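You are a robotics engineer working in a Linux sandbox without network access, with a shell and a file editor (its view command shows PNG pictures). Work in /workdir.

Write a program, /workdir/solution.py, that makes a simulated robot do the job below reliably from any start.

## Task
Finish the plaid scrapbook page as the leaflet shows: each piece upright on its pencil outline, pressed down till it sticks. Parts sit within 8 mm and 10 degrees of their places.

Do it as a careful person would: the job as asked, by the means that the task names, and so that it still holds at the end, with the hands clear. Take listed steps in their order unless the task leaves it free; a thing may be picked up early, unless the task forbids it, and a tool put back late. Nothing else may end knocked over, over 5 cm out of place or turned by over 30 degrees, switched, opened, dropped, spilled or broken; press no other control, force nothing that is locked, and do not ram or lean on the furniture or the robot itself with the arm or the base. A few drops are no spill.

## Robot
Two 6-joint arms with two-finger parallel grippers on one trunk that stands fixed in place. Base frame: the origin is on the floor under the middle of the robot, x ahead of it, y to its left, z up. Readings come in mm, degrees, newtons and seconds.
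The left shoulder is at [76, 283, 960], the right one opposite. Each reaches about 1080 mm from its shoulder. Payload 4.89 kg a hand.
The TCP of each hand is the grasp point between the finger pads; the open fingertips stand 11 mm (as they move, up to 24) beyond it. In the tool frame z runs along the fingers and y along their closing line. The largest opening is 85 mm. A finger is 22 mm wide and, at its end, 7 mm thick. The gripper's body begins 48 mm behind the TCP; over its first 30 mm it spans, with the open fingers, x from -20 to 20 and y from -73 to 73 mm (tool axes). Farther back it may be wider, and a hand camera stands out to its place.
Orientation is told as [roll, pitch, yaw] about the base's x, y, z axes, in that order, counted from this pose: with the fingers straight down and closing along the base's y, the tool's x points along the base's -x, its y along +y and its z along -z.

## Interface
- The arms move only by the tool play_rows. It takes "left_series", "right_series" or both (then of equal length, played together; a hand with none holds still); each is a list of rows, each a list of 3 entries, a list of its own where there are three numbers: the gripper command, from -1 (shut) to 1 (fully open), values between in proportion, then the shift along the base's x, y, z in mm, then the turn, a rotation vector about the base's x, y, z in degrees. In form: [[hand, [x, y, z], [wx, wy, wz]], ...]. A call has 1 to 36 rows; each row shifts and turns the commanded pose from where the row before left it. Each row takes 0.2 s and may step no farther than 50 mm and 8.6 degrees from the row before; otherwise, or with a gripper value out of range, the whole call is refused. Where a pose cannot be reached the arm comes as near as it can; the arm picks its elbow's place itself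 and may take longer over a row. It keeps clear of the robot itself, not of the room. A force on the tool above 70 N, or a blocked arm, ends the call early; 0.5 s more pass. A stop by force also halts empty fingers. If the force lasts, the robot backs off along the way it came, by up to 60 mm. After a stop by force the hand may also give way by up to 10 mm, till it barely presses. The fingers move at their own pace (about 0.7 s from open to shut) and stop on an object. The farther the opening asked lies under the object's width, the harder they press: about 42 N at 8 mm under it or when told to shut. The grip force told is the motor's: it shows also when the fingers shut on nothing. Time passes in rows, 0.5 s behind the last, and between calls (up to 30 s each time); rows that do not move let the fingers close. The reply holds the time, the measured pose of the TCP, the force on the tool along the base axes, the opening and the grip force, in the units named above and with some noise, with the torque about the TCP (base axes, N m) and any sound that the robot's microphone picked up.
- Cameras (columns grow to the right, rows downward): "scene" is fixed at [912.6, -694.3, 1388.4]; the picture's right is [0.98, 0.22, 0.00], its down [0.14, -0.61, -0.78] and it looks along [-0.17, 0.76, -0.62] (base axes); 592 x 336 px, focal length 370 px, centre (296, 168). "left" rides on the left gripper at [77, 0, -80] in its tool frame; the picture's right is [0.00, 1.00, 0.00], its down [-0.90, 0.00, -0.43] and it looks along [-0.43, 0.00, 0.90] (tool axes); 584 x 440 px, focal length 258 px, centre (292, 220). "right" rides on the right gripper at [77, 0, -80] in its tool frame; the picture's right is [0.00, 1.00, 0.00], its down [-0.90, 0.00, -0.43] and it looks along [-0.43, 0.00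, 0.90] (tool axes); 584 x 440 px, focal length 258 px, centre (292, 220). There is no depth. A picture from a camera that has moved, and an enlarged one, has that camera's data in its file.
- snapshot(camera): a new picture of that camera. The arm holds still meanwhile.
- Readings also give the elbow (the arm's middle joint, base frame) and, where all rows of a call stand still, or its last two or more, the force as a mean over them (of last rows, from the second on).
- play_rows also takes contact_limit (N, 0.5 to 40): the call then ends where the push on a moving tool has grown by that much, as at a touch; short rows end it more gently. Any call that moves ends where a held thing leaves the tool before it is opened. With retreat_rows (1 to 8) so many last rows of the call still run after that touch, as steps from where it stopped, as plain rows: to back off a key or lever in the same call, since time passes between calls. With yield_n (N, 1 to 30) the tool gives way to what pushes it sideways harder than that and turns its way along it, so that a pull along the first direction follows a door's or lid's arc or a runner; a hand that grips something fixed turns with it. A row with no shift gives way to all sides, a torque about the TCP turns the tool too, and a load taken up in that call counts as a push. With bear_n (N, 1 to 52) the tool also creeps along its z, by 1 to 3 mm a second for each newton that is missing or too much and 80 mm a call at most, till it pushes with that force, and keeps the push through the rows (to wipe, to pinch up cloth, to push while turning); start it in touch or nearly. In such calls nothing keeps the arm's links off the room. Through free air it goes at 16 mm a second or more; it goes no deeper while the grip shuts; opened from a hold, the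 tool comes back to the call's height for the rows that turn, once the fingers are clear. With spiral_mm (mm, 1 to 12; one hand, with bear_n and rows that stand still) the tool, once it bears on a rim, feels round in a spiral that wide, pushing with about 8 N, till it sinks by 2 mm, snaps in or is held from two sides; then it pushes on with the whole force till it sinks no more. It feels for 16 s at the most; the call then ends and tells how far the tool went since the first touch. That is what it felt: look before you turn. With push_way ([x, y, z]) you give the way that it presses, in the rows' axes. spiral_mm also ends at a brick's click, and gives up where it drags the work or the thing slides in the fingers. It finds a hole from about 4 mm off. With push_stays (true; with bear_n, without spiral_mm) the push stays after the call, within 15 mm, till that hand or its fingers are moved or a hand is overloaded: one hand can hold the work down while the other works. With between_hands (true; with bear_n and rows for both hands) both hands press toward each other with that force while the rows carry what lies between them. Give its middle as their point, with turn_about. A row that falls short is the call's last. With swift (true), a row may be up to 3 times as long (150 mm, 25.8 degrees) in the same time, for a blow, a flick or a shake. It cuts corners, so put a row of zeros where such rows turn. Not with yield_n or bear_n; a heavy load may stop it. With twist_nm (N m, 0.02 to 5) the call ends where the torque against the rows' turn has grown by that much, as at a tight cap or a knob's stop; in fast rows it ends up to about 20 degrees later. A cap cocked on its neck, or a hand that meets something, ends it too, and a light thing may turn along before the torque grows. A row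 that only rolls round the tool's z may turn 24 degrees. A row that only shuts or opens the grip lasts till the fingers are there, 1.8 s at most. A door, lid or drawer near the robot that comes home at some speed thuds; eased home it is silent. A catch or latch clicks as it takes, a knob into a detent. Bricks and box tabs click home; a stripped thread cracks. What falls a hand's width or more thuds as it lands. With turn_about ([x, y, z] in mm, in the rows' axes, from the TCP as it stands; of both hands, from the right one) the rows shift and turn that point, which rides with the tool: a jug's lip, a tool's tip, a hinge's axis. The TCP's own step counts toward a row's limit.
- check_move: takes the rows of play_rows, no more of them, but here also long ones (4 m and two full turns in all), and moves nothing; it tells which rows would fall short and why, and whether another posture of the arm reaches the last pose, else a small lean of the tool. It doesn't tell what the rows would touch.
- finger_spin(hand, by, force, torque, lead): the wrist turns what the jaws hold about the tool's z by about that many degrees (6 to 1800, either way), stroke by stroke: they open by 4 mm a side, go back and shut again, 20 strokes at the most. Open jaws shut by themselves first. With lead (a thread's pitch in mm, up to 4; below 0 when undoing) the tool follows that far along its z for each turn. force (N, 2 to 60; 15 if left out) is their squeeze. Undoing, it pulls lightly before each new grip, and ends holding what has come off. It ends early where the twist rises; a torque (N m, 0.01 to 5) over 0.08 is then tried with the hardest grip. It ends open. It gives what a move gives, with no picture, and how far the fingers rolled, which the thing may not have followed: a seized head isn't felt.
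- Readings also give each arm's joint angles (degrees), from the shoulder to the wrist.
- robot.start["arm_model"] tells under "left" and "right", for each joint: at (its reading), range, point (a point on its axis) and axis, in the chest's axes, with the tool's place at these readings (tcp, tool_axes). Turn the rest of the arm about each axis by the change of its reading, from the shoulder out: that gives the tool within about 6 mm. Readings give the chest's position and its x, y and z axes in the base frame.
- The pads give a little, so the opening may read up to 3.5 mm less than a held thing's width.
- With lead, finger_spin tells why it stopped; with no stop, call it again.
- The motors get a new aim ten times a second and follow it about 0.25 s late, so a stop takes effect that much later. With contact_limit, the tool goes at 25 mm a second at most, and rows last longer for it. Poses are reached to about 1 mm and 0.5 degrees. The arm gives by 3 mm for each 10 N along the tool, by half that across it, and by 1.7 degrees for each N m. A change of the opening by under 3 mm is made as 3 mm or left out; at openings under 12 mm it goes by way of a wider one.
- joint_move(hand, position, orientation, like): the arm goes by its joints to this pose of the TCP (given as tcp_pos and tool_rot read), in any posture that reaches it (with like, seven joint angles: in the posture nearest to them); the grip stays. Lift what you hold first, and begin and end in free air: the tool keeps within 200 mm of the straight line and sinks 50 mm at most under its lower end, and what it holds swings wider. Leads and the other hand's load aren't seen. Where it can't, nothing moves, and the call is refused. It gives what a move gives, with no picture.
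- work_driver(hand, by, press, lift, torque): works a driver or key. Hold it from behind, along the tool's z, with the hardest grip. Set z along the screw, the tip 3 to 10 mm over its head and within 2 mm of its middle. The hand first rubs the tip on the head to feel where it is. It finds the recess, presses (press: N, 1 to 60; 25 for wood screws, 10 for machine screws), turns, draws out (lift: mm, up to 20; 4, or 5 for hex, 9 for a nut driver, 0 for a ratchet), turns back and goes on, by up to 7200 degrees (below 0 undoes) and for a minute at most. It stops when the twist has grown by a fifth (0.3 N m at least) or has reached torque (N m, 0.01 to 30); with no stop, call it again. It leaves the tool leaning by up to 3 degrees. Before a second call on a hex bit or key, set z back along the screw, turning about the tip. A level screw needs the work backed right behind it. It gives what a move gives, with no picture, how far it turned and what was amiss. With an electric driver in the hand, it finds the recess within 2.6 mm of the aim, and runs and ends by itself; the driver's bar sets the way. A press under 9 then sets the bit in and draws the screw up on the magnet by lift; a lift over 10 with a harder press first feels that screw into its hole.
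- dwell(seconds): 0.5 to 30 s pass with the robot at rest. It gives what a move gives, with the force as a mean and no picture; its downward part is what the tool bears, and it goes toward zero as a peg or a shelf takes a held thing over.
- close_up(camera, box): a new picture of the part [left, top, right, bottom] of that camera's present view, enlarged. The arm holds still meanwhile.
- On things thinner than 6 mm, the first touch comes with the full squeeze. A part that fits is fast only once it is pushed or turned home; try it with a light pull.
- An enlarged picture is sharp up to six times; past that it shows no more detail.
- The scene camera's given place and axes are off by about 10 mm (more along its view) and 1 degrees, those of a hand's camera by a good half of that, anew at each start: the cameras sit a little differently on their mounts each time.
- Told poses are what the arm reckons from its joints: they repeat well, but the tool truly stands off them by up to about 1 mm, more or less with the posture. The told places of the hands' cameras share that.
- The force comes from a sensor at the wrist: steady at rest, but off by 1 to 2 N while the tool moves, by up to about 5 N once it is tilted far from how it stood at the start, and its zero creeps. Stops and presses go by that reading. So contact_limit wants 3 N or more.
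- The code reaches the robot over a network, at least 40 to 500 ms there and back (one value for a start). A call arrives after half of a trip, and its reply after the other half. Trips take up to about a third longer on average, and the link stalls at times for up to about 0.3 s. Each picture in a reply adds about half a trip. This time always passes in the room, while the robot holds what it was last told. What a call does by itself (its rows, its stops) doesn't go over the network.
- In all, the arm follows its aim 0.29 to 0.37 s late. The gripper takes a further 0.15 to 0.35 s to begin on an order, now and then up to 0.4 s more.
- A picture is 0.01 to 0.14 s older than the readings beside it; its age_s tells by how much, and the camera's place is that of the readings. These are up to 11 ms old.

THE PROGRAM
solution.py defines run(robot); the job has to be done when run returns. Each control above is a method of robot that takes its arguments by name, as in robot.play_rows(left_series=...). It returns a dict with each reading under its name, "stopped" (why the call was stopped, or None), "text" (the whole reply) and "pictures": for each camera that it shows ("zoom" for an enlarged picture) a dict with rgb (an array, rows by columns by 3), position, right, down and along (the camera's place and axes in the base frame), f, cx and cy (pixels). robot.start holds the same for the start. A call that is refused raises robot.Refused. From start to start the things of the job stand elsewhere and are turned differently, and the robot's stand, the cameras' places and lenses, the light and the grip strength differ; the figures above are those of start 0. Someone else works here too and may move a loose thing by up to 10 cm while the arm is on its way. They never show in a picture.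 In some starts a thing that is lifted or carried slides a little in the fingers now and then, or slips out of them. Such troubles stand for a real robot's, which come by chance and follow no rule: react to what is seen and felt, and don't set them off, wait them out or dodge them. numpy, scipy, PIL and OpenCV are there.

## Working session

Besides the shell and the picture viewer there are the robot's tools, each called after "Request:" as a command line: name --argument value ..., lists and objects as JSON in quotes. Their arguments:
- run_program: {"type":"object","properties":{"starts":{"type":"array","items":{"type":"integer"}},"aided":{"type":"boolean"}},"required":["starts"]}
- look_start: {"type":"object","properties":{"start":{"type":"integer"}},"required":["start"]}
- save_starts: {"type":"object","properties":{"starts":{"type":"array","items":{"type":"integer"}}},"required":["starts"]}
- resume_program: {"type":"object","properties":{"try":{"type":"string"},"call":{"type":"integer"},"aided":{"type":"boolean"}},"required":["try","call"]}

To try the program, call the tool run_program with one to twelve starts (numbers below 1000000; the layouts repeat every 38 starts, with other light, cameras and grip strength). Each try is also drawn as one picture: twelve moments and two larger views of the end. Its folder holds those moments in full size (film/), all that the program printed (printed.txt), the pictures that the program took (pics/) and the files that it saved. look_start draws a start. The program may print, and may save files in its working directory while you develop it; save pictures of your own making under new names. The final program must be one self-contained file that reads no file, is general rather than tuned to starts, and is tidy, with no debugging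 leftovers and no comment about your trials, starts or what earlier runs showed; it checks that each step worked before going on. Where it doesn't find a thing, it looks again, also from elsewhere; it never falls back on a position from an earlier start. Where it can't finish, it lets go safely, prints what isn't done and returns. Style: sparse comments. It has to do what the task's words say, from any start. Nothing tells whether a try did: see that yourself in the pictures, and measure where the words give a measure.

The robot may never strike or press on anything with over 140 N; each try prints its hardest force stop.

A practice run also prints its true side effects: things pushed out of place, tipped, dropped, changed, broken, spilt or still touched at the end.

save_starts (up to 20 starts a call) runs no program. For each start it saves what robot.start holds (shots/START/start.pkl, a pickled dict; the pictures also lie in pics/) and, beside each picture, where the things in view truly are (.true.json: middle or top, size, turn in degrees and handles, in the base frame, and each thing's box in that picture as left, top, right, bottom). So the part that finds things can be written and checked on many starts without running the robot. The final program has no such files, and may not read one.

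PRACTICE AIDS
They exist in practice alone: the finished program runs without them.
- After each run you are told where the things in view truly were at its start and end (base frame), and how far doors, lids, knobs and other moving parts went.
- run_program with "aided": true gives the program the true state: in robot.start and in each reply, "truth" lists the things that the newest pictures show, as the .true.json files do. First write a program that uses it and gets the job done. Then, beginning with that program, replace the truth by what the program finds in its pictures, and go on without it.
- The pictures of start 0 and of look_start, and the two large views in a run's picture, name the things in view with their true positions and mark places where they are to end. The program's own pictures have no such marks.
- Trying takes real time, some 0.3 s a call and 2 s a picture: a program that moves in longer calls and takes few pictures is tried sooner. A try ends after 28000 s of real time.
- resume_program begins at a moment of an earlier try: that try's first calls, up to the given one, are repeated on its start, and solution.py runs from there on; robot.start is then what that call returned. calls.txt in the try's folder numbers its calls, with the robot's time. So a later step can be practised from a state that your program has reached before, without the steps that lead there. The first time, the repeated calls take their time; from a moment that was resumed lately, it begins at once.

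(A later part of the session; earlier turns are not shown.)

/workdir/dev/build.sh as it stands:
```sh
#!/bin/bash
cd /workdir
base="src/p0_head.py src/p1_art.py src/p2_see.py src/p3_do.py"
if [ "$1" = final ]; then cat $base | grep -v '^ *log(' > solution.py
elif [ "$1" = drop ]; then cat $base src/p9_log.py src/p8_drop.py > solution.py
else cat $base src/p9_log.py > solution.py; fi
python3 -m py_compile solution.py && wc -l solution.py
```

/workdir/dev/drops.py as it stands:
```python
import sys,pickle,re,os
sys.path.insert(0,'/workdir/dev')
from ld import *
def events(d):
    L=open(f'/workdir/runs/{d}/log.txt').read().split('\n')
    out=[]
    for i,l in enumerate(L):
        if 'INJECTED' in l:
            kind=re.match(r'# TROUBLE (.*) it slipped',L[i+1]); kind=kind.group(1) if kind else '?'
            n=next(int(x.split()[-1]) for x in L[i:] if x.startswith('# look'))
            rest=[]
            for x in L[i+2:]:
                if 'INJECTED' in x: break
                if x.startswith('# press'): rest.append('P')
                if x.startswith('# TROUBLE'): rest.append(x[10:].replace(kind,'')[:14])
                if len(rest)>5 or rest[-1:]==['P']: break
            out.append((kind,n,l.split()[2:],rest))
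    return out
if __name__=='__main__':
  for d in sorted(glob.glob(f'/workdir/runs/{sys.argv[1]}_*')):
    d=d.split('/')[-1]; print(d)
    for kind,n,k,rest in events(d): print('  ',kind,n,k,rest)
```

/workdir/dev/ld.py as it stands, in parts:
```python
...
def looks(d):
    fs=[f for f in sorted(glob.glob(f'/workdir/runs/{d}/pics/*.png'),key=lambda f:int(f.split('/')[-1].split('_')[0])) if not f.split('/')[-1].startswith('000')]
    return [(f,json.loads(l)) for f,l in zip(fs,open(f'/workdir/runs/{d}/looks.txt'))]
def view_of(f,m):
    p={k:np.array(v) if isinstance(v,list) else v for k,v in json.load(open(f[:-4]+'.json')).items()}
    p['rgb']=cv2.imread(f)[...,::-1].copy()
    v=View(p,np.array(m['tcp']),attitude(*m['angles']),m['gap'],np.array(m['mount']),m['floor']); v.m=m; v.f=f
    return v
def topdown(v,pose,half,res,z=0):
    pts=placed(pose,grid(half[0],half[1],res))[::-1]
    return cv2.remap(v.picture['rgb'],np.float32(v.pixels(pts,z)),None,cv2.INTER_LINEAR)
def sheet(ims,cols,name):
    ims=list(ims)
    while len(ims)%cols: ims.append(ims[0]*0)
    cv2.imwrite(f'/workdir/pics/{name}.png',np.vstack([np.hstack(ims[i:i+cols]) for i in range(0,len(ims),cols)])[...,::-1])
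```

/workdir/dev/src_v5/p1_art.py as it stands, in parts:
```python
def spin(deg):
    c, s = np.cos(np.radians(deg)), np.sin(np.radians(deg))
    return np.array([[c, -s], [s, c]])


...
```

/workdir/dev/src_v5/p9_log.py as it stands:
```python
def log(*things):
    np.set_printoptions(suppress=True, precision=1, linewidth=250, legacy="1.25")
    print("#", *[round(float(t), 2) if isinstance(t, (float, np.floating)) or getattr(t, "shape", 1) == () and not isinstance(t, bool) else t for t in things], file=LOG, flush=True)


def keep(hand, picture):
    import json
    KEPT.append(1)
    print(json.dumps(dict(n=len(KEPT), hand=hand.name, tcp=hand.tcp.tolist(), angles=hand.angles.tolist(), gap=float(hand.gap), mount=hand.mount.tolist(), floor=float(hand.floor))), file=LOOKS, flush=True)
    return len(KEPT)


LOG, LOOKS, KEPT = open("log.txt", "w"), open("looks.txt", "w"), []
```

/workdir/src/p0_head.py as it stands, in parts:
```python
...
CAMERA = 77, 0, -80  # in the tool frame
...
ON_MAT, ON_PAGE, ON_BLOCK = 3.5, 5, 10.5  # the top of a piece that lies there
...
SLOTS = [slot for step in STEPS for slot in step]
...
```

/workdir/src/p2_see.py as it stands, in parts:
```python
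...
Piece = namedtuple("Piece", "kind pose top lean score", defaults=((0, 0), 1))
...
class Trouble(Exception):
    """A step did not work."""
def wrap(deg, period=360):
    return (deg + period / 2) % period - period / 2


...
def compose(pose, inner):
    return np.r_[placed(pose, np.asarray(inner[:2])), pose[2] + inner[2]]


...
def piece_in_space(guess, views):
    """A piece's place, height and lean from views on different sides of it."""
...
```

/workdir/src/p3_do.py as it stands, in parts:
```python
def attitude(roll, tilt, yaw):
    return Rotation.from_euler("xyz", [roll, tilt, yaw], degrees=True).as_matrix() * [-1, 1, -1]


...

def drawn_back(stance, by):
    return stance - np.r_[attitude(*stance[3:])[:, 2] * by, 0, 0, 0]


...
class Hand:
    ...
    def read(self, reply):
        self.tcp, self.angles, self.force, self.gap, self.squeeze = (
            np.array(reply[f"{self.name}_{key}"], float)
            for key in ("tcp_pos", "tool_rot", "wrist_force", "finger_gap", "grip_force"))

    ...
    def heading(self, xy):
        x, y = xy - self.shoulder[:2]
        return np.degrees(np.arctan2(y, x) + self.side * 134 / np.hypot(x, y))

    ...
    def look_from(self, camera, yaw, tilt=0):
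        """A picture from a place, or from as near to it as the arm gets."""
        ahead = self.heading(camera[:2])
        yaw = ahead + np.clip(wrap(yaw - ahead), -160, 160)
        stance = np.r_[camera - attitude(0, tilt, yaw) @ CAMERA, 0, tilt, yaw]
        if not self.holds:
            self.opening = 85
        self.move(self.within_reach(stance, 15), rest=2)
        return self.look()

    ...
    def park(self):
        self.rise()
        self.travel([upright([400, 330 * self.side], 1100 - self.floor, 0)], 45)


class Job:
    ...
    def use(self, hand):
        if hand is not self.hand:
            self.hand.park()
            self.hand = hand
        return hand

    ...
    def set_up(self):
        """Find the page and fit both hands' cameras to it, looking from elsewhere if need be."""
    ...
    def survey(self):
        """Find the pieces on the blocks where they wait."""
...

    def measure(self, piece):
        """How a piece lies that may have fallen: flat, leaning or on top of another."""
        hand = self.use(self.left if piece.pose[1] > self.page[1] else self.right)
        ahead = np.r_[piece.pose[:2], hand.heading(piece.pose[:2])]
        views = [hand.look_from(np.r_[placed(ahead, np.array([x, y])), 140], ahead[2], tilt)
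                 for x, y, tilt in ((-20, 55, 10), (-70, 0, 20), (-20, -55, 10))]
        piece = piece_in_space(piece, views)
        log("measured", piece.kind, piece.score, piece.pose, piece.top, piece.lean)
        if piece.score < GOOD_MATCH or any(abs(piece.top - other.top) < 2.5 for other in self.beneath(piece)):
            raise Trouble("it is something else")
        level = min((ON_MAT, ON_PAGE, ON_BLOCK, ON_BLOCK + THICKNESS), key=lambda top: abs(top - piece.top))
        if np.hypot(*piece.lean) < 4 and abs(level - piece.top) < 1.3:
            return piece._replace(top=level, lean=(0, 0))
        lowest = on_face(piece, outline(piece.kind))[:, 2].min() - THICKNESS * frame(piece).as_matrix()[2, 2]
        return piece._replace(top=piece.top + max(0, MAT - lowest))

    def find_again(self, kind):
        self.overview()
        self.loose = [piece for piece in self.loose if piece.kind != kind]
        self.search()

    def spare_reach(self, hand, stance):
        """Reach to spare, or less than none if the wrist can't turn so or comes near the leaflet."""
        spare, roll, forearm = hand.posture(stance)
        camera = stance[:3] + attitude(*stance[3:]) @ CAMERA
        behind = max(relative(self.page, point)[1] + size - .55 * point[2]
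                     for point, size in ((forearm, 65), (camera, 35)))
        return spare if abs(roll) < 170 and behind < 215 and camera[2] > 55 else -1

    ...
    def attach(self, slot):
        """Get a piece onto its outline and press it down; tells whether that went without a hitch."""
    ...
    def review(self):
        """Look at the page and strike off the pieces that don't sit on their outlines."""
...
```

```bash
cd /workdir; sed -n 60,68p runs/033_start29/calls.txt | cut -c1-200; grep -n -i "left the tool" runs/033_start29/calls.txt | cut -c1-200
```

```text
60 143.8 s snapshot
61 147.8 s play_rows
62 151.2 s play_rows
63 151.3 s snapshot
64 159.3 s play_rows
65 159.5 s snapshot
66 161.6 s play_rows
67 166.1 s play_rows
68 166.2 s snapshot
```

```bash
cd /workdir; sed -n 48,61p runs/033_start29/calls.txt | cut -c1-200
```

```text
48 118.0 s play_rows
49 120.3 s play_rows
50 123.5 s play_rows
51 124.7 s play_rows
52 126.9 s play_rows
53 127.0 s snapshot
54 129.8 s play_rows
55 130.0 s snapshot
56 132.1 s play_rows
57 135.7 s play_rows
58 135.9 s snapshot
59 143.7 s play_rows
60 143.8 s snapshot
61 147.8 s play_rows
```

```bash
cd /workdir; grep snapshot runs/033_start29/calls.txt | sed -n 17,19p; sed -n 44,53p runs/033_start29/calls.txt
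```

```text
43 83.1 s snapshot
46 114.1 s snapshot
53 127.0 s snapshot
44 111.1 s play_rows
45 114.0 s play_rows
46 114.1 s snapshot
47 116.2 s play_rows
48 118.0 s play_rows
49 120.3 s play_rows
50 123.5 s play_rows
51 124.7 s play_rows
52 126.9 s play_rows
53 127.0 s snapshot
```

```bash
cd /workdir; cat > dev/e11.py <<'EOF'


N={'tree snapshot':[(-370,75)],'wreath snapshot':[(-370,-70)],'bauble':[(-270,105)],'striped ornament':[(-270,0)],'bell':[(-270,-105)],'bow':[(-200,100),(-200,0),(-200,-100)],'banner':[(300,110)],'letter U':[(205,20)],'letter Y':[(270,20)],'letter J':[(335,20)],'letter L':[(400,20)],'tag':[(235,-85)],'disc':[(330,-85),(398,-85)]}


def run(robot):
    j = Job(robot)
    j.set_up()
    j.loose=[Piece(k,compose(j.page,[*p,0]),ON_BLOCK) for k in N for p in N[k]]; j.homes=list(j.loose)
    j.find_again("tree snapshot")
    print(j.attach(SLOTS[0]))
    j.review()
    print(j.stuck)
    j.hand.park()
EOF
cat src/p0_head.py src/p1_art.py src/p2_see.py src/p3_do.py src/p9_log.py dev/e11.py > solution.py; python3 -m py_compile solution.py
```

```text
(no output)
```

Request:
resume_program --try "033_start29" --call 51

```text
start 29: the program ran to its end; ended at 264 s after 71 calls; force stops 0; side effects: none; picture: runs/036_start29/film.png
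truly, at the start (base frame, mm): chipboard bauble middle [601.0, 184.0, 755.0], turned -45.0 degrees; striped ornament middle [527.0, 109.0, 755.0], turned -45.0 degrees; chipboard bell middle [453.0, 35.0, 755.0], turned -45.0 degrees; chipboard bow middle [647.0, 131.0, 755.0], turned -45.0 degrees; chipboard bow middle [576.0, 60.0, 755.0], turned -45.0 degrees; chipboard bow middle [505.0, -11.0, 755.0], turned -45.0 degrees; matted snapshot middle [509.0, 233.0, 755.0], turned -45.0 degrees; matted snapshot middle [407.0, 131.0, 755.0], turned -45.0 degrees; title banner middle [1008.0, -216.0, 755.0], turned -45.0 degrees; letter j tile middle [969.0, -304.0, 755.0], turned -45.0 degrees; letter u tile middle [877.0, -212.0, 755.0], turned -45.0 degrees; letter l tile middle [1015.0, -350.0, 755.0], turned -45.0 degrees; letter y tile middle [923.0, -258.0, 755.0], turned -45.0 degrees; date tag middle [824.0, -308.0, 755.0], turned -45.0 degrees; snowflake disc middle [891.0, -375.0, 755.0], turned -45.0 degrees; snowflake disc middle [939.0, -423.0, 755.0], turned -45.0 degrees
truly, at the end (base frame, mm): chipboard bauble middle [601.0, 184.0, 755.0], turned -45.0 degrees; striped ornament middle [527.0, 109.0, 755.0], turned -45.0 degrees; chipboard bell middle [453.0, 35.0, 755.0], turned -45.0 degrees; chipboard bow middle [653.0, 126.0, 755.0], turned -50.0 degrees; chipboard bow middle [576.0, 60.0, 755.0], turned -45.0 degrees; chipboard bow middle [505.0, -11.0, 755.0], turned -45.0 degrees; matted snapshot middle [701.0, 56.0, 750.0], turned -41.0 degrees; matted snapshot middle [407.0, 131.0, 755.0], turned -45.0 degrees; title banner middle [1008.0, -216.0, 755.0], turned -45.0 degrees; letter j tile middle [969.0, -304.0, 755.0], turned -45.0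 degrees; letter u tile middle [877.0, -212.0, 755.0], turned -45.0 degrees; letter l tile middle [1015.0, -350.0, 755.0], turned -45.0 degrees; letter y tile middle [923.0, -258.0, 755.0], turned -45.0 degrees; date tag middle [824.0, -308.0, 755.0], turned -45.0 degrees; snowflake disc middle [891.0, -375.0, 755.0], turned -45.0 degrees; snowflake disc middle [939.0, -423.0, 755.0], turned -45.0 degrees
True
[('tree snapshot', -113, 88, 5)]
```

```bash
cd /workdir; d=$(ls -d runs/036*); grep -v '^# look' $d/log.txt | cut -c1-220
```

```text
# sighted tree snapshot 0.52 [-177.8   85.6   -3.6]
# measured tree snapshot 0.86 [650.4 107.1 -46.9] 11.47 [13.4 12.3]
# tree snapshot left (0, -12, 0, 55.71883363900835, 0, 0, 11.483364037901309, -18.161528409187703) 59.72 seen 0.84 [-180.1   84.5   -1.9] [ 0.1 -0.7  0. ]
# grip 55.9 23.1 low 0.22 [-0.1 -0.2  0.5]
# page 0.9 [ 0.6 -0.3  0. ]
# held 0.79 [-0.7  2.   1.7]
# down 6.27 [0.2 0.4 0. ] True
# page 0.92 [-0.4  0.  -0.1]
# lying 0.84 [ 3.1 -2.9 -0.4]
# press [-6.1  3.3 23.6] 4.67
# review tree snapshot [(0.83, array([ 3.2, -2.9, -0.6]))]
```

```bash
cd /workdir; dev/build.sh drop
```

```text
1128 solution.py
```

Request:
run_program --starts '[31,32,33]' --aided true

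```text
start 31: the program ran to its end; ended at 875 s after 368 calls; force stops 0; side effects: none; picture: runs/037_start31/film.png
truly, at the start (base frame, mm): chipboard bauble middle [601.0, 254.0, 755.0], turned -45.0 degrees; striped ornament middle [527.0, 180.0, 755.0], turned -45.0 degrees; chipboard bell middle [453.0, 106.0, 755.0], turned -45.0 degrees; chipboard bow middle [647.0, 201.0, 755.0], turned -45.0 degrees; chipboard bow middle [576.0, 131.0, 755.0], turned -45.0 degrees; chipboard bow middle [505.0, 60.0, 755.0], turned -45.0 degrees; matted snapshot middle [509.0, 304.0, 755.0], turned -45.0 degrees; matted snapshot middle [407.0, 202.0, 755.0], turned -45.0 degrees; title banner middle [1008.0, -145.0, 755.0], turned -45.0 degrees; letter j tile middle [969.0, -233.0, 755.0], turned -45.0 degrees; letter u tile middle [877.0, -141.0, 755.0], turned -45.0 degrees; letter l tile middle [1015.0, -279.0, 755.0], turned -45.0 degrees; letter y tile middle [923.0, -187.0, 755.0], turned -45.0 degrees; date tag middle [824.0, -237.0, 755.0], turned -45.0 degrees; snowflake disc middle [891.0, -304.0, 755.0], turned -45.0 degrees; snowflake disc middle [939.0, -352.0, 755.0], turned -45.0 degrees
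truly, at the end (base frame, mm): chipboard bauble middle [601.0, 254.0, 755.0], turned -45.0 degrees; striped ornament middle [527.0, 180.0, 755.0], turned -45.0 degrees; chipboard bell middle [755.0, -68.0, 750.0], turned -42.0 degrees; chipboard bow middle [647.0, 201.0, 755.0], turned -45.0 degrees; chipboard bow middle [576.0, 131.0, 755.0], turned -45.0 degrees; chipboard bow middle [506.0, 60.0, 755.0], turned -45.0 degrees; matted snapshot middle [701.0, 131.0, 750.0], turned -40.0 degrees; matted snapshot middle [745.0, 76.0, 750.0], turned -49.0 degrees; title banner middle [1008.0, -145.0, 755.0], turned -45.0 degrees; letter j tile middle [969.0, -233.0, 755.0], turned -45.0 degrees; letter u tile middle [877.0, -142.0, 755.0], turned -45.0 degrees; letter l tile middle [1015.0, -279.0, 755.0], turned -45.0 degrees; letter y tile middle [923.0, -187.0, 755.0], turned -45.0 degrees; date tag middle [824.0, -237.0, 755.0], turned -45.0 degrees; snowflake disc middle [891.0, -304.0, 755.0], turned -45.0 degrees; snowflake disc middle [939.0, -352.0, 755.0], turned -45.0 degrees
tree snapshot: it slipped out of the fingers
wreath snapshot: it slipped out of the fingers
bell: it slipped out of the fingers
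bell: it wasn't found where a hand can take it
bell: it wasn't found where a hand can take it
bell: it wasn't found where a hand can take it
bell: it wasn't found where a hand can take it
bell: it wasn't found where a hand can take it
stopping: the bell couldn't be put in place
Not done: bell, striped ornament, bauble, bow, bow, bow, banner, letter Y, letter L, letter U, letter J, disc, disc, tag

start 32: the program ran to its end; ended at 1963 s after 1005 calls; force stops 0; side effects: none; picture: runs/037_start32/film.png
truly, at the start (base frame, mm): chipboard bauble middle [601.0, 184.0, 755.0], turned -45.0 degrees; striped ornament middle [527.0, 109.0, 755.0], turned -45.0 degrees; chipboard bell middle [453.0, 35.0, 755.0], turned -45.0 degrees; chipboard bow middle [647.0, 131.0, 755.0], turned -45.0 degrees; chipboard bow middle [576.0, 60.0, 755.0], turned -45.0 degrees; chipboard bow middle [505.0, -11.0, 755.0], turned -45.0 degrees; matted snapshot middle [509.0, 233.0, 755.0], turned -45.0 degrees; matted snapshot middle [407.0, 131.0, 755.0], turned -45.0 degrees; title banner middle [1008.0, -216.0, 755.0], turned -45.0 degrees; letter j tile middle [969.0, -304.0, 755.0], turned -45.0 degrees; letter u tile middle [877.0, -212.0, 755.0], turned -45.0 degrees; letter l tile middle [1015.0, -350.0, 755.0], turned -45.0 degrees; letter y tile middle [923.0, -258.0, 755.0], turned -45.0 degrees; date tag middle [824.0, -308.0, 755.0], turned -45.0 degrees; snowflake disc middle [891.0, -375.0, 755.0], turned -45.0 degrees; snowflake disc middle [939.0, -423.0, 755.0], turned -45.0 degrees
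truly, at the end (base frame, mm): chipboard bauble middle [742.0, -92.0, 750.0], turned -45.0 degrees; striped ornament middle [731.0, -171.0, 751.0], turned -45.0 degrees; chipboard bell middle [808.0, -163.0, 750.0], turned -44.0 degrees; chipboard bow middle [624.0, 124.0, 748.0], turned 7.0 degrees; chipboard bow middle [777.0, -56.0, 750.0], turned -44.0 degrees; chipboard bow middle [769.0, -135.0, 750.0], turned -46.0 degrees; matted snapshot middle [703.0, 61.0, 750.0], turned -41.0 degrees; matted snapshot middle [746.0, 4.0, 750.0], turned -49.0 degrees; title banner middle [1008.0, -216.0, 755.0], turned -45.0 degrees; letter j tile middle [969.0, -304.0, 755.0], turned -45.0 degrees; letter u tile middle [877.0, -212.0, 755.0], turned -45.0 degrees; letter l tile middle [1015.0, -350.0, 755.0], turned -45.0 degrees; letter y tile middle [923.0, -258.0, 755.0], turned -45.0 degrees; date tag middle [824.0, -308.0, 755.0], turned -45.0 degrees; snowflake disc middle [891.0, -375.0, 755.0], turned -45.0 degrees; snowflake disc middle [939.0, -423.0, 755.0], turned -45.0 degrees
tree snapshot: it slipped out of the fingers
tree snapshot: the fingers missed it
wreath snapshot: it slipped out of the fingers
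striped ornament: it slipped out of the fingers
bauble: it slipped out of the fingers
bow: it isn't where it should be
bow: it slipped out of the fingers
bow: it wasn't found where a hand can take it
bow: it wasn't found where a hand can take it
bow: it wasn't found where a hand can take it
bow: it wasn't found where a hand can take it
bow: it wasn't found where a hand can take it
bow: it wasn't found where a hand can take it
bow: it wasn't found where a hand can take it
bow: it wasn't found where a hand can take it
stopping: the bow couldn't be put in place
Not done: bow, banner, letter Y, letter L, letter U, letter J, disc, disc, tag

start 33: the program ran to its end; ended at 1177 s after 618 calls; force stops 0; side effects: none; picture: runs/037_start33/film.png
truly, at the start (base frame, mm): chipboard bauble middle [566.0, 290.0, 755.0], turned -45.0 degrees; striped ornament middle [492.0, 216.0, 755.0], turned -45.0 degrees; chipboard bell middle [417.0, 141.0, 755.0], turned -45.0 degrees; chipboard bow middle [611.0, 237.0, 755.0], turned -45.0 degrees; chipboard bow middle [541.0, 166.0, 755.0], turned -45.0 degrees; chipboard bow middle [470.0, 95.0, 755.0], turned -45.0 degrees; matted snapshot middle [474.0, 339.0, 755.0], turned -45.0 degrees; matted snapshot middle [371.0, 237.0, 755.0], turned -45.0 degrees; title banner middle [972.0, -110.0, 755.0], turned -45.0 degrees; letter j tile middle [933.0, -198.0, 755.0], turned -45.0 degrees; letter u tile middle [841.0, -106.0, 755.0], turned -45.0 degrees; letter l tile middle [979.0, -244.0, 755.0], turned -45.0 degrees; letter y tile middle [887.0, -152.0, 755.0], turned -45.0 degrees; date tag middle [788.0, -202.0, 755.0], turned -45.0 degrees; snowflake disc middle [856.0, -269.0, 755.0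], turned -45.0 degrees; snowflake disc middle [904.0, -317.0, 755.0], turned -45.0 degrees
truly, at the end (base frame, mm): chipboard bauble middle [710.0, 17.0, 750.0], turned -45.0 degrees; striped ornament middle [701.0, -63.0, 750.0], turned -45.0 degrees; chipboard bell middle [777.0, -55.0, 751.0], turned -45.0 degrees; chipboard bow middle [747.0, 53.0, 751.0], turned -45.0 degrees; chipboard bow middle [737.0, -28.0, 750.0], turned -45.0 degrees; chipboard bow middle [809.0, -23.0, 751.0], turned -44.0 degrees; matted snapshot middle [671.0, 168.0, 750.0], turned -40.0 degrees; matted snapshot middle [715.0, 114.0, 750.0], turned -49.0 degrees; title banner middle [641.0, 87.0, 750.0], turned -45.0 degrees; letter j tile middle [934.0, -198.0, 755.0], turned -45.0 degrees; letter u tile middle [842.0, -106.0, 755.0], turned -45.0 degrees; letter l tile middle [847.0, -139.0, 755.0], turned -45.0 degrees; letter y tile middle [888.0, -152.0, 755.0], turned -45.0 degrees; date tag middle [789.0, -202.0, 755.0], turned -45.0 degrees; snowflake disc middle [856.0, -269.0, 755.0], turned -45.0 degrees; snowflake disc middle [904.0, -317.0, 755.0], turned -45.0 degrees
tree snapshot: it slipped out of the fingers
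striped ornament: it slipped out of the fingers
bauble: it slipped out of the fingers
bauble: the fingers missed it
bow: it slipped out of the fingers
letter L: it slipped out of the fingers
letter L: it wasn't found where a hand can take it
letter L: it wasn't found where a hand can take it
letter L: it wasn't found where a hand can take it
letter L: it wasn't found where a hand can take it
letter L: it wasn't found where a hand can take it
stopping: the letter L couldn't be put in place
Not done: letter Y, letter L, letter U, letter J, disc, disc, tag
```

```bash
cd /workdir; sed -i "s/TROUBLE (.\*) it slipped/TROUBLE (.*) it slipped/" dev/drops.py; python3 dev/drops.py 037
```

```text
037_start31
   tree snapshot 19 ['10', '17'] ['P']
   wreath snapshot 30 ['13', '21'] ['P']
   bell 41 ['16', '22'] [" it wasn't fou", " it wasn't fou", " it wasn't fou", " it wasn't fou", " it wasn't fou"]
037_start32
   tree snapshot 19 ['11', '17'] [' the fingers m', 'P']
   wreath snapshot 37 ['4', '20'] ['P']
   striped ornament 51 ['7', '20'] ['P']
   bauble 62 ['12', '18'] ['P']
   bow 113 ['10', '18'] ['P']
037_start33
   tree snapshot 19 ['4', '16'] ['P']
   striped ornament 36 ['8', '20'] ['P']
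   bauble 47 ['14', '19'] [' the fingers m', 'P']
   bow 71 ['4', '18'] ['P']
   letter L 99 ['9', '24'] [" it wasn't fou", " it wasn't fou", " it wasn't fou", " it wasn't fou", " it wasn't fou"]
```

```bash
cd /workdir; f(){ grep -v -e '^# look' -e '^# page' runs/$1/log.txt | cut -c1-170; }; f 037_start31 | grep -A14 'INJECTED 16'; echo; f 037_start33 | grep -A14 'INJECTED 9'; echo;  f 037_start32 | grep -A46 'INJECTED 12' | tail -38
```

```text
# INJECTED 16 22
# TROUBLE bell it slipped out of the fingers
# sighted bell 0.89 [ 70.  -15.3   2.9]
# sighted bell 0.44 [ 63.8 -30.  120.1]
# sighted bell 0.43 [  74.3  -27.4 -107.5]
# sighted bell 0.42 [-124.3   86.6  164.4]
# TROUBLE bell it wasn't found where a hand can take it
# sighted bell 0.89 [ 69.4 -15.7   3. ]
# sighted bell 0.45 [ 63.4 -30.4 120.7]
# sighted bell 0.43 [  74.2  -27.5 -107.6]
# sighted bell 0.43 [-124.8   87.1  164.6]
# TROUBLE bell it wasn't found where a hand can take it
# sighted bell 0.89 [ 70.3 -14.9   3.1]
# sighted bell 0.45 [ 64.5 -29.8 120.7]
# sighted bell 0.43 [  74.5  -27.3 -107.4]

# INJECTED 9 24
# TROUBLE letter L it slipped out of the fingers
# sighted letter L 0.85 [230.2  -5.7  -3.2]
# sighted letter L 0.47 [   3.4   67.7 -131.5]
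# measured letter L 0.47 [ 746.8   70.  -179.6] 2.57 [-3.9 -6. ]
# sighted letter L 0.65 [329.3  15.3 179.6]
# sighted letter L 0.4 [ 67.9 -45.  -96.6]
# sighted letter L 0.41 [-119.   12.  -96.]
# TROUBLE letter L it wasn't found where a hand can take it
# sighted letter L 0.86 [230.8  -5.   -2.9]
# sighted letter L 0.61 [329.9  15.3 179.3]
# sighted letter L 0.45 [   7.8   68.8 -131.7]
# measured letter L 0.45 [ 747.    70.  -180.1] 2.09 [-5.5 -5.6]
# sighted letter L 0.42 [ 63.6 -44.3 -94.9]
# sighted letter L 0.42 [-118.5   12.7  -96.6]

# press [-7.8  5.2 24.2] 4.78
# review tree snapshot [(0.83, array([ 0.4,  0.5, -1. ]))]
# review wreath snapshot [(0.86, array([ 0.3, -1.2, -0.2]))]
# review bell [(0.92, array([-0.5,  0.6,  0.6]))]
# review striped ornament [(0.95, array([-0.7, -0.5,  0.3]))]
# review bauble [(0.95, array([ 0.6, -0.5,  0.1]))]
# TROUBLE bow it isn't where it should be
# sighted bow 0.94 [-200.9 -101.5   -0. ]
# measured bow 0.89 [504.8 -10.3 -45.8] 9.61 [ 6.2 -0.5]
# sighted bow 0.93 [-201.3   -1.6    0.7]
# measured bow 0.87 [575.6  60.3 -45.6] 9.29 [ 7.9 -1.6]
# sighted bow 0.46 [ 558.5  138.3 -151.9]
# sighted bow 0.45 [564.   75.3  43.3]
# sighted bow 0.46 [ 60.8 -77.5 -15.8]
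# sighted bow 0.56 [345.1  20.6  91.2]
# sighted bow 0.5 [ 599.7  143.3 -102.1]
# sighted bow 0.43 [507.6  72.  -11.3]
# sighted bow 0.52 [ -53.2   97.4 -142.3]
# measured bow 0.42 [ 756.9   27.6 -195.2] -0.02 [16.1  4.8]
# sighted bow 0.52 [323.5  20.7 -94.2]
# bow right (0, 3, 0, 38.0, 0, 0, 4.0, 0) 54.0 seen 0.95 [-201.  -101.     1.9] [0.  0.3 2.6]
# grip 37.5 18.8 low -0.64 [-0.3 -0.7  0.7]
# INJECTED 10 18
# TROUBLE bow it slipped out of the fingers
# sighted bow 0.92 [-201.3   -1.7    0.1]
# measured bow 0.91 [575.6  60.3 -45.2] 9.56 [3.8 0.8]
# sighted bow 0.85 [-21.3  28.2  -6.3]
# sighted bow 0.44 [564.5  74.4  44.3]
# sighted bow 0.46 [ 61.4 -78.  -17. ]
# sighted bow 0.56 [344.7  20.3  92.7]
# sighted bow 0.5 [ 599.5  140.3 -102.3]
# sighted bow 0.44 [507.8  71.  -11.8]
# sighted bow 0.45 [ 83.5 -78.9  20. ]
# measured bow 0.33 [ 733.6 -170.1  -42.1] 1.69 [-24.8  24.4]
# sighted bow 0.54 [-45.4 100.2  -4.3]
# measured bow 0.51 [761.9  26.7 -48.8] 5.17 [-0.4 -0.5]
# bow left (0, 0, 90, 21.0, 180, 0, 4.0, 0) 37.0 seen 0.96 [-200.8   -1.4    0.3] [-0.  -0.   0.5]
# grip 22.1 28.3 low -0.31 [-0.7  0.6 -0.2]
```

```bash
cd /workdir; grep -A7 'sighted bell 0.89 \[ 70. ' runs/037_start31/log.txt | head -5; grep -A4 'sighted letter L 0.85' runs/037_start33/log.txt | head -5; grep -A4 'sighted bow 0.85 \[-21.3' runs/037_start32/log.txt | head -5; cat > dev/t13.py <<'EOF'
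import sys; sys.path.insert(0,'/workdir/dev')
from ld import *
import re
ims=[]
for d,pat in (('037_start31','sighted bell 0.89'),('037_start33','sighted letter L 0.85'),('037_start32','sighted bow 0.85 [-21.3')):
    T=open(f'/workdir/runs/{d}/log.txt').read().split('\n'); i=next(k for k,l in enumerate(T) if pat in l)
    n=int(T[i+1].split()[-1]); L=looks(d)
    for k in range(3):
        v=view_of(*L[n-1+k]); im=v.picture['rgb'].copy(); im[v.free<.5]//=2; ims.append(cv2.resize(im,None,fx=.7,fy=.7)); print(d,v.position,v.m['angles'],v.m['gap'])
sheet(ims,3,'meas')
EOF
python3 dev/t13.py
```

```text
# sighted bell 0.89 [ 70.  -15.3   2.9]
# look 44
# look 45
# look 46
# sighted bell 0.44 [ 63.8 -30.  120.1]
# sighted letter L 0.85 [230.2  -5.7  -3.2]
# look 102
# look 103
# look 104
# sighted letter L 0.47 [   3.4   67.7 -131.5]
# sighted bow 0.85 [-21.3  28.2  -6.3]
# look 119
# look 120
# look 121
# sighted bow 0.44 [564.5  74.4  44.3]
037_start31 [724.43 -24.86 149.02] [0.0, 9.8, 16.9] 85.2
037_start31 [694.16 -91.67 149.13] [0.0, 20.2, 16.8] 85.2
037_start31 [ 756.46 -129.64  149.31] [-0.1, 10.0, 16.8] 85.2
037_start33 [790.24 -95.22 149.87] [-0.1, 10.1, 10.4] 85.3
037_start33 [ 777.04 -152.64  150.71] [0.1, 19.9, 10.4] 85.3
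037_start33 [ 826.93 -198.65  149.37] [0.0, 10.0, 10.5] 85.3
037_start32 [729.54  10.42 133.  ] [-0.2, 9.7, -25.6] 85.1
037_start32 [659.86 -17.04 133.57] [0.1, 20.3, -25.9] 85.1
037_start32 [682.23 -87.87 133.69] [0.0, 9.9, -25.5] 85.1
```

View /workdir/pics/meas.png

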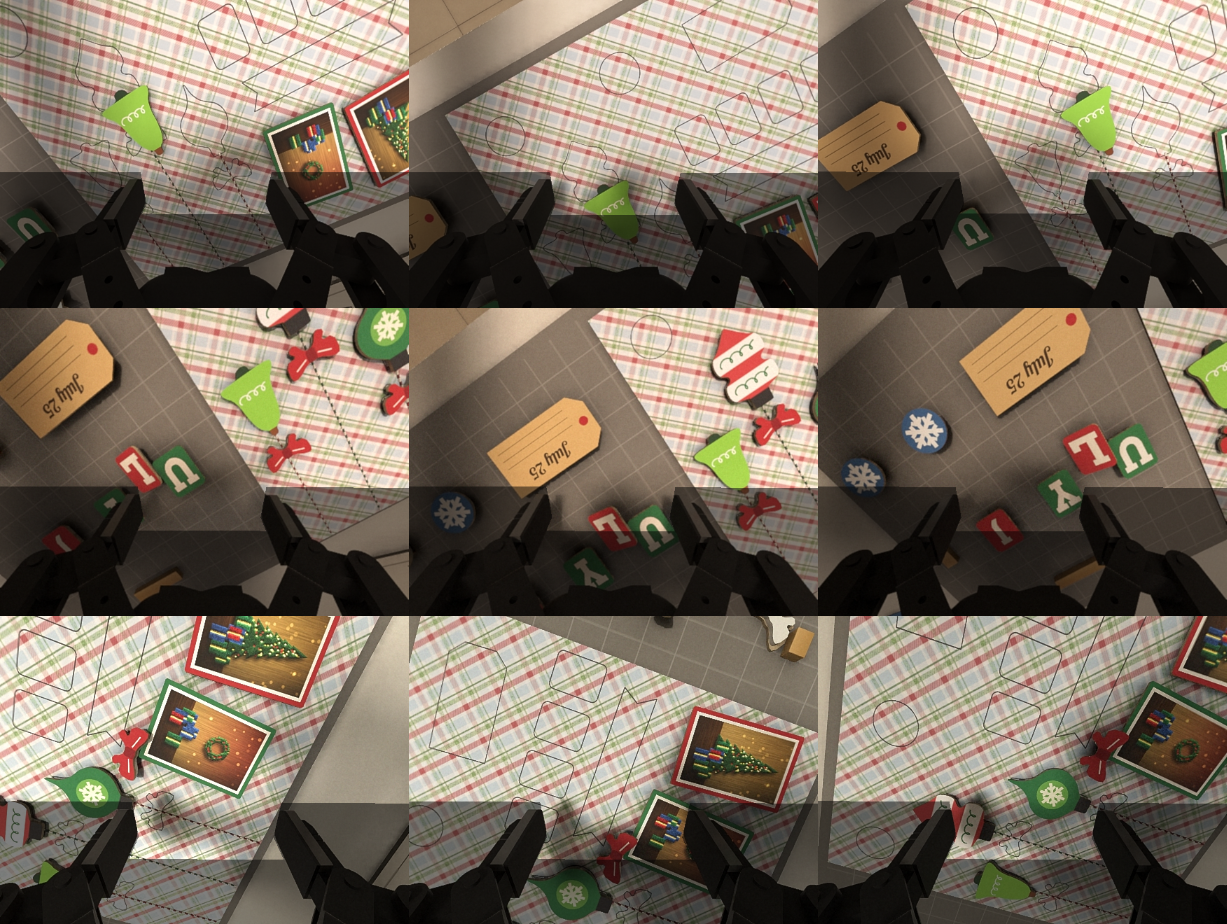

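```bash
cd /workdir; grep -v -e '^# page' runs/037_start32/log.txt | sed -n '/INJECTED 11/,/press/p' | cut -c1-190 | tr '\n' '|' | sed 's/|# look /, /g' | tr '|' '\n'; cat > dev/t14.py <<'EOF'
import sys; sys.path.insert(0,'/workdir/dev')
from ld import *
d=sys.argv[1]; L=looks(d); x,y=map(float,sys.argv[2].split(',')); ims=[]
for n in sys.argv[3:]:
    v=view_of(*L[int(n)-1]); im=topdown(v,np.array([x,y,-45.]),(75,75),.5,8).copy(); cv2.putText(im,n,(4,20),0,.7,(255,255,0),2); ims.append(im)
sheet(ims,4,'top')
EOF
python3 dev/t14.py 037_start32 640,120 22 24 25 28 30 31 32 35
```

```text
# INJECTED 11 17
# TROUBLE tree snapshot it slipped out of the fingers, 19, 20, 21
# sighted tree snapshot 0.78 [-152.8   83.4    3.6], 22, 23, 24
# measured tree snapshot 0.85 [671.1  85.9 -41.4] 5.15 [-0.2 -0.1], 25
# tree snapshot left (0, -12, 0, 57.0, 180, 0, 4.0, 0) 68.35 seen 0.87 [-150.6   85.4    3.5] [-0.  -0.6 -0. ]
# grip 54.5 1.0 low -0.7 [-0.2  0.8  5.1]
# TROUBLE tree snapshot the fingers missed it, 26, 27, 28
# sighted tree snapshot 0.8 [-158.5   82.3    2.6], 29, 30, 31
# measured tree snapshot 0.86 [666.8  89.4 -42.6] 4.85 [-2.8 -2. ], 32
# tree snapshot right (0, -26, 0, 57.0, 0, 0, 4.0, 0) 73.0 seen 0.82 [-156.8   85.3    2.9] [-0.6  0.1  0.5]
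# grip 57.5 18.9 low -0.89 [-0.7 -1.   4.2], 33
# held 0.79 [ 0.5 -0.  -0.3]
# down 3.4 [-0.4 -0.5  1.5] False, 34
# lying 0.85 [ 0.3  0.5 -1. ]
# press [-6.5 -4.5 24.9] 4.92
```

View /workdir/pics/top.png

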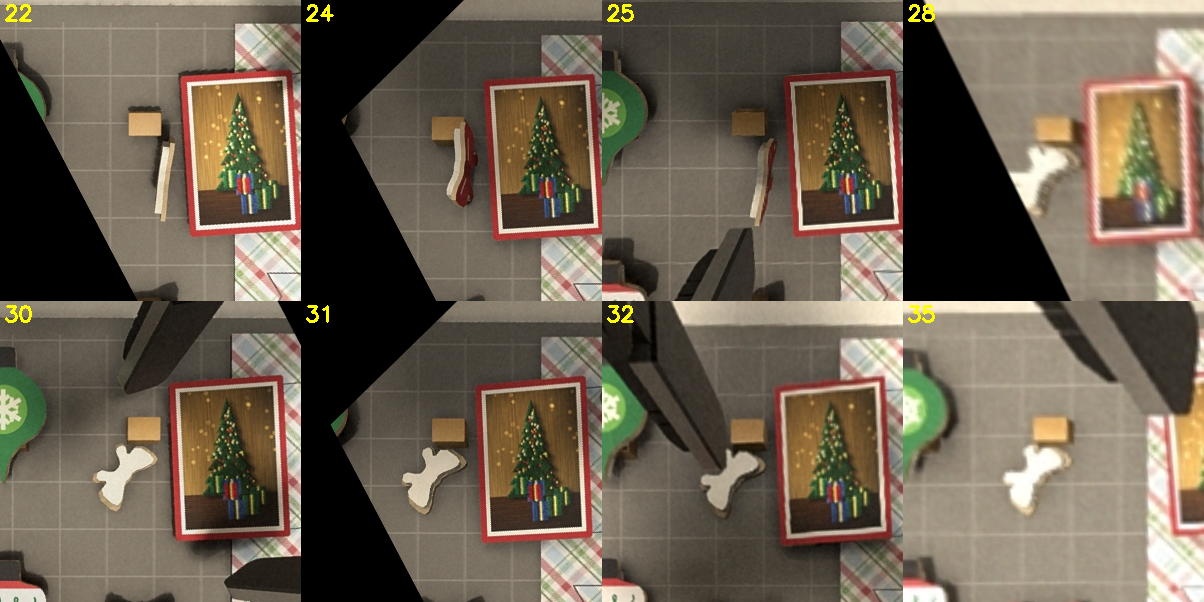

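```bash
cd /workdir; python3 - <<'EOF'
p='src/p3_do.py'; s=open(p).read()
def rep(a,b,n=1):
    global s
    assert s.count(a)==n,(a,s.count(a))
    s=s.replace(a,b)
rep("((-20, 55, 10), (-70, 0, 20), (-20, -55, 10))","((0, 60, 10), (-65, 0, 0), (0, -60, 10))")
open(p,'w').write(s)
EOF
cat > dev/e12.py <<'EOF'


def run(robot):
    """Measure each piece on its block, drop it somewhere along its way, measure it there, and carry on."""
    import pickle
    job = Job(robot)
    job.set_up()
    job.survey()
    rng = np.random.default_rng(int(robot.start["pictures"]["scene"]["rgb"].sum()) % 100000)
    data = []

    def record(piece, what):
        n = len(KEPT)
        try:
            job.measure(piece)
        except Trouble as t:
            print(piece.kind, what, t)
        data.append((what, piece, n, robot.snapshot(camera=job.hand.name)["truth"], job.hand.floor)); keep(job.hand, None)
        pickle.dump([(w, tuple(p), n, t, f) for w, p, n, t, f in data], open("data.pkl", "wb"))

    for piece in list(job.loose):
        job.loose = [p for p in job.loose if p is not piece]
        record(piece, "block")
        job.loose.append(piece)
    job.hand.park()
EOF
cat src/p0_head.py src/p1_art.py src/p2_see.py src/p3_do.py src/p9_log.py dev/e12.py > solution.py; python3 -m py_compile solution.py
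```

```text
(no output)
```

Request:
run_program --starts '[36]' --aided true

```text
start 36: the program ran to its end; ended at 265 s after 173 calls; force stops 0; side effects: none; picture: runs/038_start36/film.png
truly, at the start (base frame, mm): chipboard bauble middle [601.0, 325.0, 755.0], turned -45.0 degrees; striped ornament middle [527.0, 251.0, 755.0], turned -45.0 degrees; chipboard bell middle [453.0, 177.0, 755.0], turned -45.0 degrees; chipboard bow middle [647.0, 272.0, 755.0], turned -45.0 degrees; chipboard bow middle [576.0, 201.0, 755.0], turned -45.0 degrees; chipboard bow middle [505.0, 131.0, 755.0], turned -45.0 degrees; matted snapshot middle [509.0, 375.0, 755.0], turned -45.0 degrees; matted snapshot middle [407.0, 272.0, 755.0], turned -45.0 degrees; title banner middle [1008.0, -74.0, 755.0], turned -45.0 degrees; letter j tile middle [969.0, -163.0, 755.0], turned -45.0 degrees; letter u tile middle [877.0, -71.0, 755.0], turned -45.0 degrees; letter l tile middle [1015.0, -209.0, 755.0], turned -45.0 degrees; letter y tile middle [923.0, -117.0, 755.0], turned -45.0 degrees; date tag middle [824.0, -166.0, 755.0], turned -45.0 degrees; snowflake disc middle [891.0, -233.0, 755.0], turned -45.0 degrees; snowflake disc middle [939.0, -281.0, 755.0], turned -45.0 degrees
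truly, at the end (base frame, mm): striped ornament middle [527.0, 251.0, 755.0], turned -45.0 degrees; chipboard bell middle [453.0, 177.0, 755.0], turned -45.0 degrees; chipboard bow middle [576.0, 201.0, 755.0], turned -45.0 degrees; chipboard bow middle [505.0, 131.0, 755.0], turned -45.0 degrees; matted snapshot middle [407.0, 272.0, 755.0], turned -45.0 degrees; title banner middle [1008.0, -74.0, 755.0], turned -45.0 degrees; letter j tile middle [969.0, -163.0, 755.0], turned -45.0 degrees; letter u tile middle [877.0, -71.0, 755.0], turned -45.0 degrees; letter l tile middle [1015.0, -209.0, 755.0], turned -45.0 degrees; letter y tile middle [923.0, -117.0, 755.0], turned -45.0 degrees; date tag middle [824.0, -166.0, 755.0], turned -45.0 degrees; snowflake disc middle [891.0, -233.0, 755.0], turned -45.0 degrees; snowflake disc middle [939.0, -281.0, 755.0], turned -45.0 degrees
letter J block it isn't where it should be
disc block it isn't where it should be
disc block it isn't where it should be
letter U block it isn't where it should be
letter L block it isn't where it should be
letter Y block it isn't where it should be
banner block it isn't where it should be
```

```bash
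cd /workdir; grep -e measured -e MISS runs/038_start36/log.txt
```

```text
# measured striped ornament 0.94 [527.1 251.3 -45. ] 9.47 [-0.6  0.1]
# measured bauble 0.97 [601.  325.1 -45.2] 9.56 [ 0.1 -0.4]
# measured bow 0.95 [647.2 272.5 -45.2] 9.61 [-0.6  0.1]
# measured bow 0.95 [576.6 201.7 -45.1] 9.09 [-0.3 -0.8]
# measured wreath snapshot 0.88 [407.2 272.7 -45.1] 9.48 [0.1 0.2]
# measured bow 0.95 [505.9 131.  -45.1] 9.42 [-0.4 -0.1]
# measured tree snapshot 0.83 [509.4 375.3 -45. ] 9.16 [-0.  -0.2]
# measured tag 0.84 [ 823.7 -166.4  -45. ] 10.06 [ 0.3 -0.3]
# measured bell 0.94 [453.1 177.4 -45. ] 9.25 [-0.9 -1.3]
```

```bash
cd /workdir; python3 - <<'EOF'
p='src/p3_do.py'; s=open(p).read()
def rep(a,b,n=1):
    global s
    assert s.count(a)==n,(a,s.count(a))
    s=s.replace(a,b)
def between(a,b,new):
    global s
    i=s.index(a); j=s.index(b,i)
    s=s[:i]+new+s[j:]
between('    def measure(self, piece):','        log("measured"','''    def look_at(self, piece, x, y):
        """A close picture of a piece from one side, turning the hand or keeping back if it lies far."""
        hand, height = self.hand, 165
        ahead = hand.heading(piece.pose[:2])
        for back, turn in product(range(0, 200, 25), (0, 60, -60, 110, -110, 150, -150)):
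            offset, yaw = spin(ahead) @ [x - back, y], ahead + turn
            camera = np.r_[piece.pose[:2] + offset, height]
            tilt = 15 + np.degrees(np.arctan2(offset @ spin(yaw)[:, 0], height))
            if self.spare_reach(hand, behind_camera(camera, tilt, yaw)) > 15:
                return hand.look_from(camera, yaw, tilt)
        raise Trouble("it lies out of reach")

    def measure(self, piece):
        """How a piece lies that may have fallen: flat, leaning or on top of another."""
        self.use(self.left if piece.pose[1] > self.page[1] else self.right)
        piece = piece_in_space(piece, [self.look_at(piece, x, y) for x, y in ((0, 70), (-80, 0), (0, -70))])
''')
rep("abs(level - piece.top) < 1.3","abs(level - piece.top) < 1.8")
rep('''def drawn_back(''','''def behind_camera(camera, tilt, yaw):
    return np.r_[camera - attitude(0, tilt, yaw) @ CAMERA, 0, tilt, yaw]


def drawn_back(''')
rep('''        yaw = ahead + np.clip(wrap(yaw - ahead), -160, 160)
        stance = np.r_[camera - attitude(0, tilt, yaw) @ CAMERA, 0, tilt, yaw]
''','''        stance = behind_camera(camera, tilt, ahead + np.clip(wrap(yaw - ahead), -160, 160))
''')
open(p,'w').write(s)
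EOF
cat src/p0_head.py src/p1_art.py src/p2_see.py src/p3_do.py src/p9_log.py dev/e12.py > solution.py; python3 -m py_compile solution.py
```

```text
(no output)
```

Request:
run_program --starts '[36]' --aided true

```text
start 36: the program ran to its end; ended at 324 s after 169 calls; force stops 0; side effects: none; picture: runs/039_start36/film.png
truly, at the start (base frame, mm): chipboard bauble middle [601.0, 325.0, 755.0], turned -45.0 degrees; striped ornament middle [527.0, 251.0, 755.0], turned -45.0 degrees; chipboard bell middle [453.0, 177.0, 755.0], turned -45.0 degrees; chipboard bow middle [647.0, 272.0, 755.0], turned -45.0 degrees; chipboard bow middle [576.0, 201.0, 755.0], turned -45.0 degrees; chipboard bow middle [505.0, 131.0, 755.0], turned -45.0 degrees; matted snapshot middle [509.0, 375.0, 755.0], turned -45.0 degrees; matted snapshot middle [407.0, 272.0, 755.0], turned -45.0 degrees; title banner middle [1008.0, -74.0, 755.0], turned -45.0 degrees; letter j tile middle [969.0, -163.0, 755.0], turned -45.0 degrees; letter u tile middle [877.0, -71.0, 755.0], turned -45.0 degrees; letter l tile middle [1015.0, -209.0, 755.0], turned -45.0 degrees; letter y tile middle [923.0, -117.0, 755.0], turned -45.0 degrees; date tag middle [824.0, -166.0, 755.0], turned -45.0 degrees; snowflake disc middle [891.0, -233.0, 755.0], turned -45.0 degrees; snowflake disc middle [939.0, -281.0, 755.0], turned -45.0 degrees
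truly, at the end (base frame, mm): striped ornament middle [527.0, 251.0, 755.0], turned -45.0 degrees; chipboard bell middle [453.0, 177.0, 755.0], turned -45.0 degrees; chipboard bow middle [576.0, 201.0, 755.0], turned -45.0 degrees; chipboard bow middle [505.0, 131.0, 755.0], turned -45.0 degrees; matted snapshot middle [407.0, 272.0, 755.0], turned -45.0 degrees; title banner middle [1008.0, -74.0, 755.0], turned -45.0 degrees; letter j tile middle [969.0, -163.0, 755.0], turned -45.0 degrees; letter u tile middle [877.0, -71.0, 755.0], turned -45.0 degrees; letter l tile middle [1015.0, -209.0, 755.0], turned -45.0 degrees; letter y tile middle [923.0, -117.0, 755.0], turned -45.0 degrees; date tag middle [824.0, -166.0, 755.0], turned -45.0 degrees; snowflake disc middle [891.0, -233.0, 755.0], turned -45.0 degrees; snowflake disc middle [939.0, -281.0, 755.0], turned -45.0 degrees
```

```bash
cd /workdir; grep -e measured -e MISS -e STOP runs/039_start36/log.txt; python3 - <<'EOF'
import json
L=[json.loads(l) for l in open('/workdir/runs/039_start36/looks.txt')][17:]
for i in range(0,len(L),4): print([[round(a) for a in m['angles'][1:]] for m in L[i:i+3]],end=' ')
EOF
```

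```text
# measured striped ornament 0.95 [527.4 251.5 -44.9] 9.72 [-0.4  0.2]
# measured letter J 0.97 [ 969.1 -162.7  -45. ] 10.74 [-0.7 -0.4]
# measured disc 0.96 [ 891.4 -233.4  -45. ] 9.81 [-0.1 -0.7]
# measured bauble 0.97 [601.1 325.3 -45.1] 10.14 [-0.1 -0.6]
# measured disc 0.96 [ 939.5 -281.7  -45. ] 10.38 [-0.5 -0.2]
# measured bow 0.95 [576.7 201.9 -45.1] 10.11 [-0.2 -0.5]
# measured bow 0.95 [647.5 272.6 -45. ] 9.88 [-0.4 -0.1]
# measured bow 0.95 [506.1 131.  -45.1] 9.54 [-0.7  0.1]
# measured letter L 0.98 [1015.1 -208.8  -44.9] 10.77 [-0.7 -0.6]
# measured letter U 0.96 [877.4 -71.  -44.8] 10.83 [ 0.2 -0.4]
# measured wreath snapshot 0.88 [407.3 273.  -45.1] 9.82 [-0.6  0.6]
# measured letter Y 0.96 [ 923.3 -116.8  -45.2] 10.32 [-0.3 -0.9]
# measured tree snapshot 0.84 [509.9 375.3 -45.1] 9.79 [-0.5  0.4]
# measured tag 0.86 [ 824.  -166.3  -45.1] 10.04 [ 0.1 -0.6]
# measured bell 0.93 [453.3 177.4 -44.9] 9.85 [-0.9 -0.5]
# measured banner 0.88 [1008.   -74.   -45.2] 10.26 [-1.1  0.6]
[[15, -4], [-11, -4], [15, -4]] [[27, 157], [1, -52], [37, -103]] [[-5, -56], [-11, 4], [-5, 64]] [[15, 4], [-11, 4], [15, 4]] [[37, 110], [-11, 0], [-7, 110]] [[15, -9], [-11, -9], [15, -9]] [[15, -2], [-11, -1], [15, -1]] [[15, -18], [-11, -18], [15, -19]] [[27, 154], [24, 115], [3, 154]] [[36, 124], [-11, 14], [-7, 125]] [[15, -2], [-10, -3], [15, -3]] [[-7, -99], [-11, 11], [-7, 121]] [[15, 11], [-11, 11], [15, 11]] [[-5, -51], [-11, 9], [-5, 69]] [[15, -15], [-11, -15], [15, -15]] [[34, 162], [25, -98], [27, -137]] 
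```

```bash
cd /workdir; dev/build.sh drop
```

```text
1140 solution.py
```

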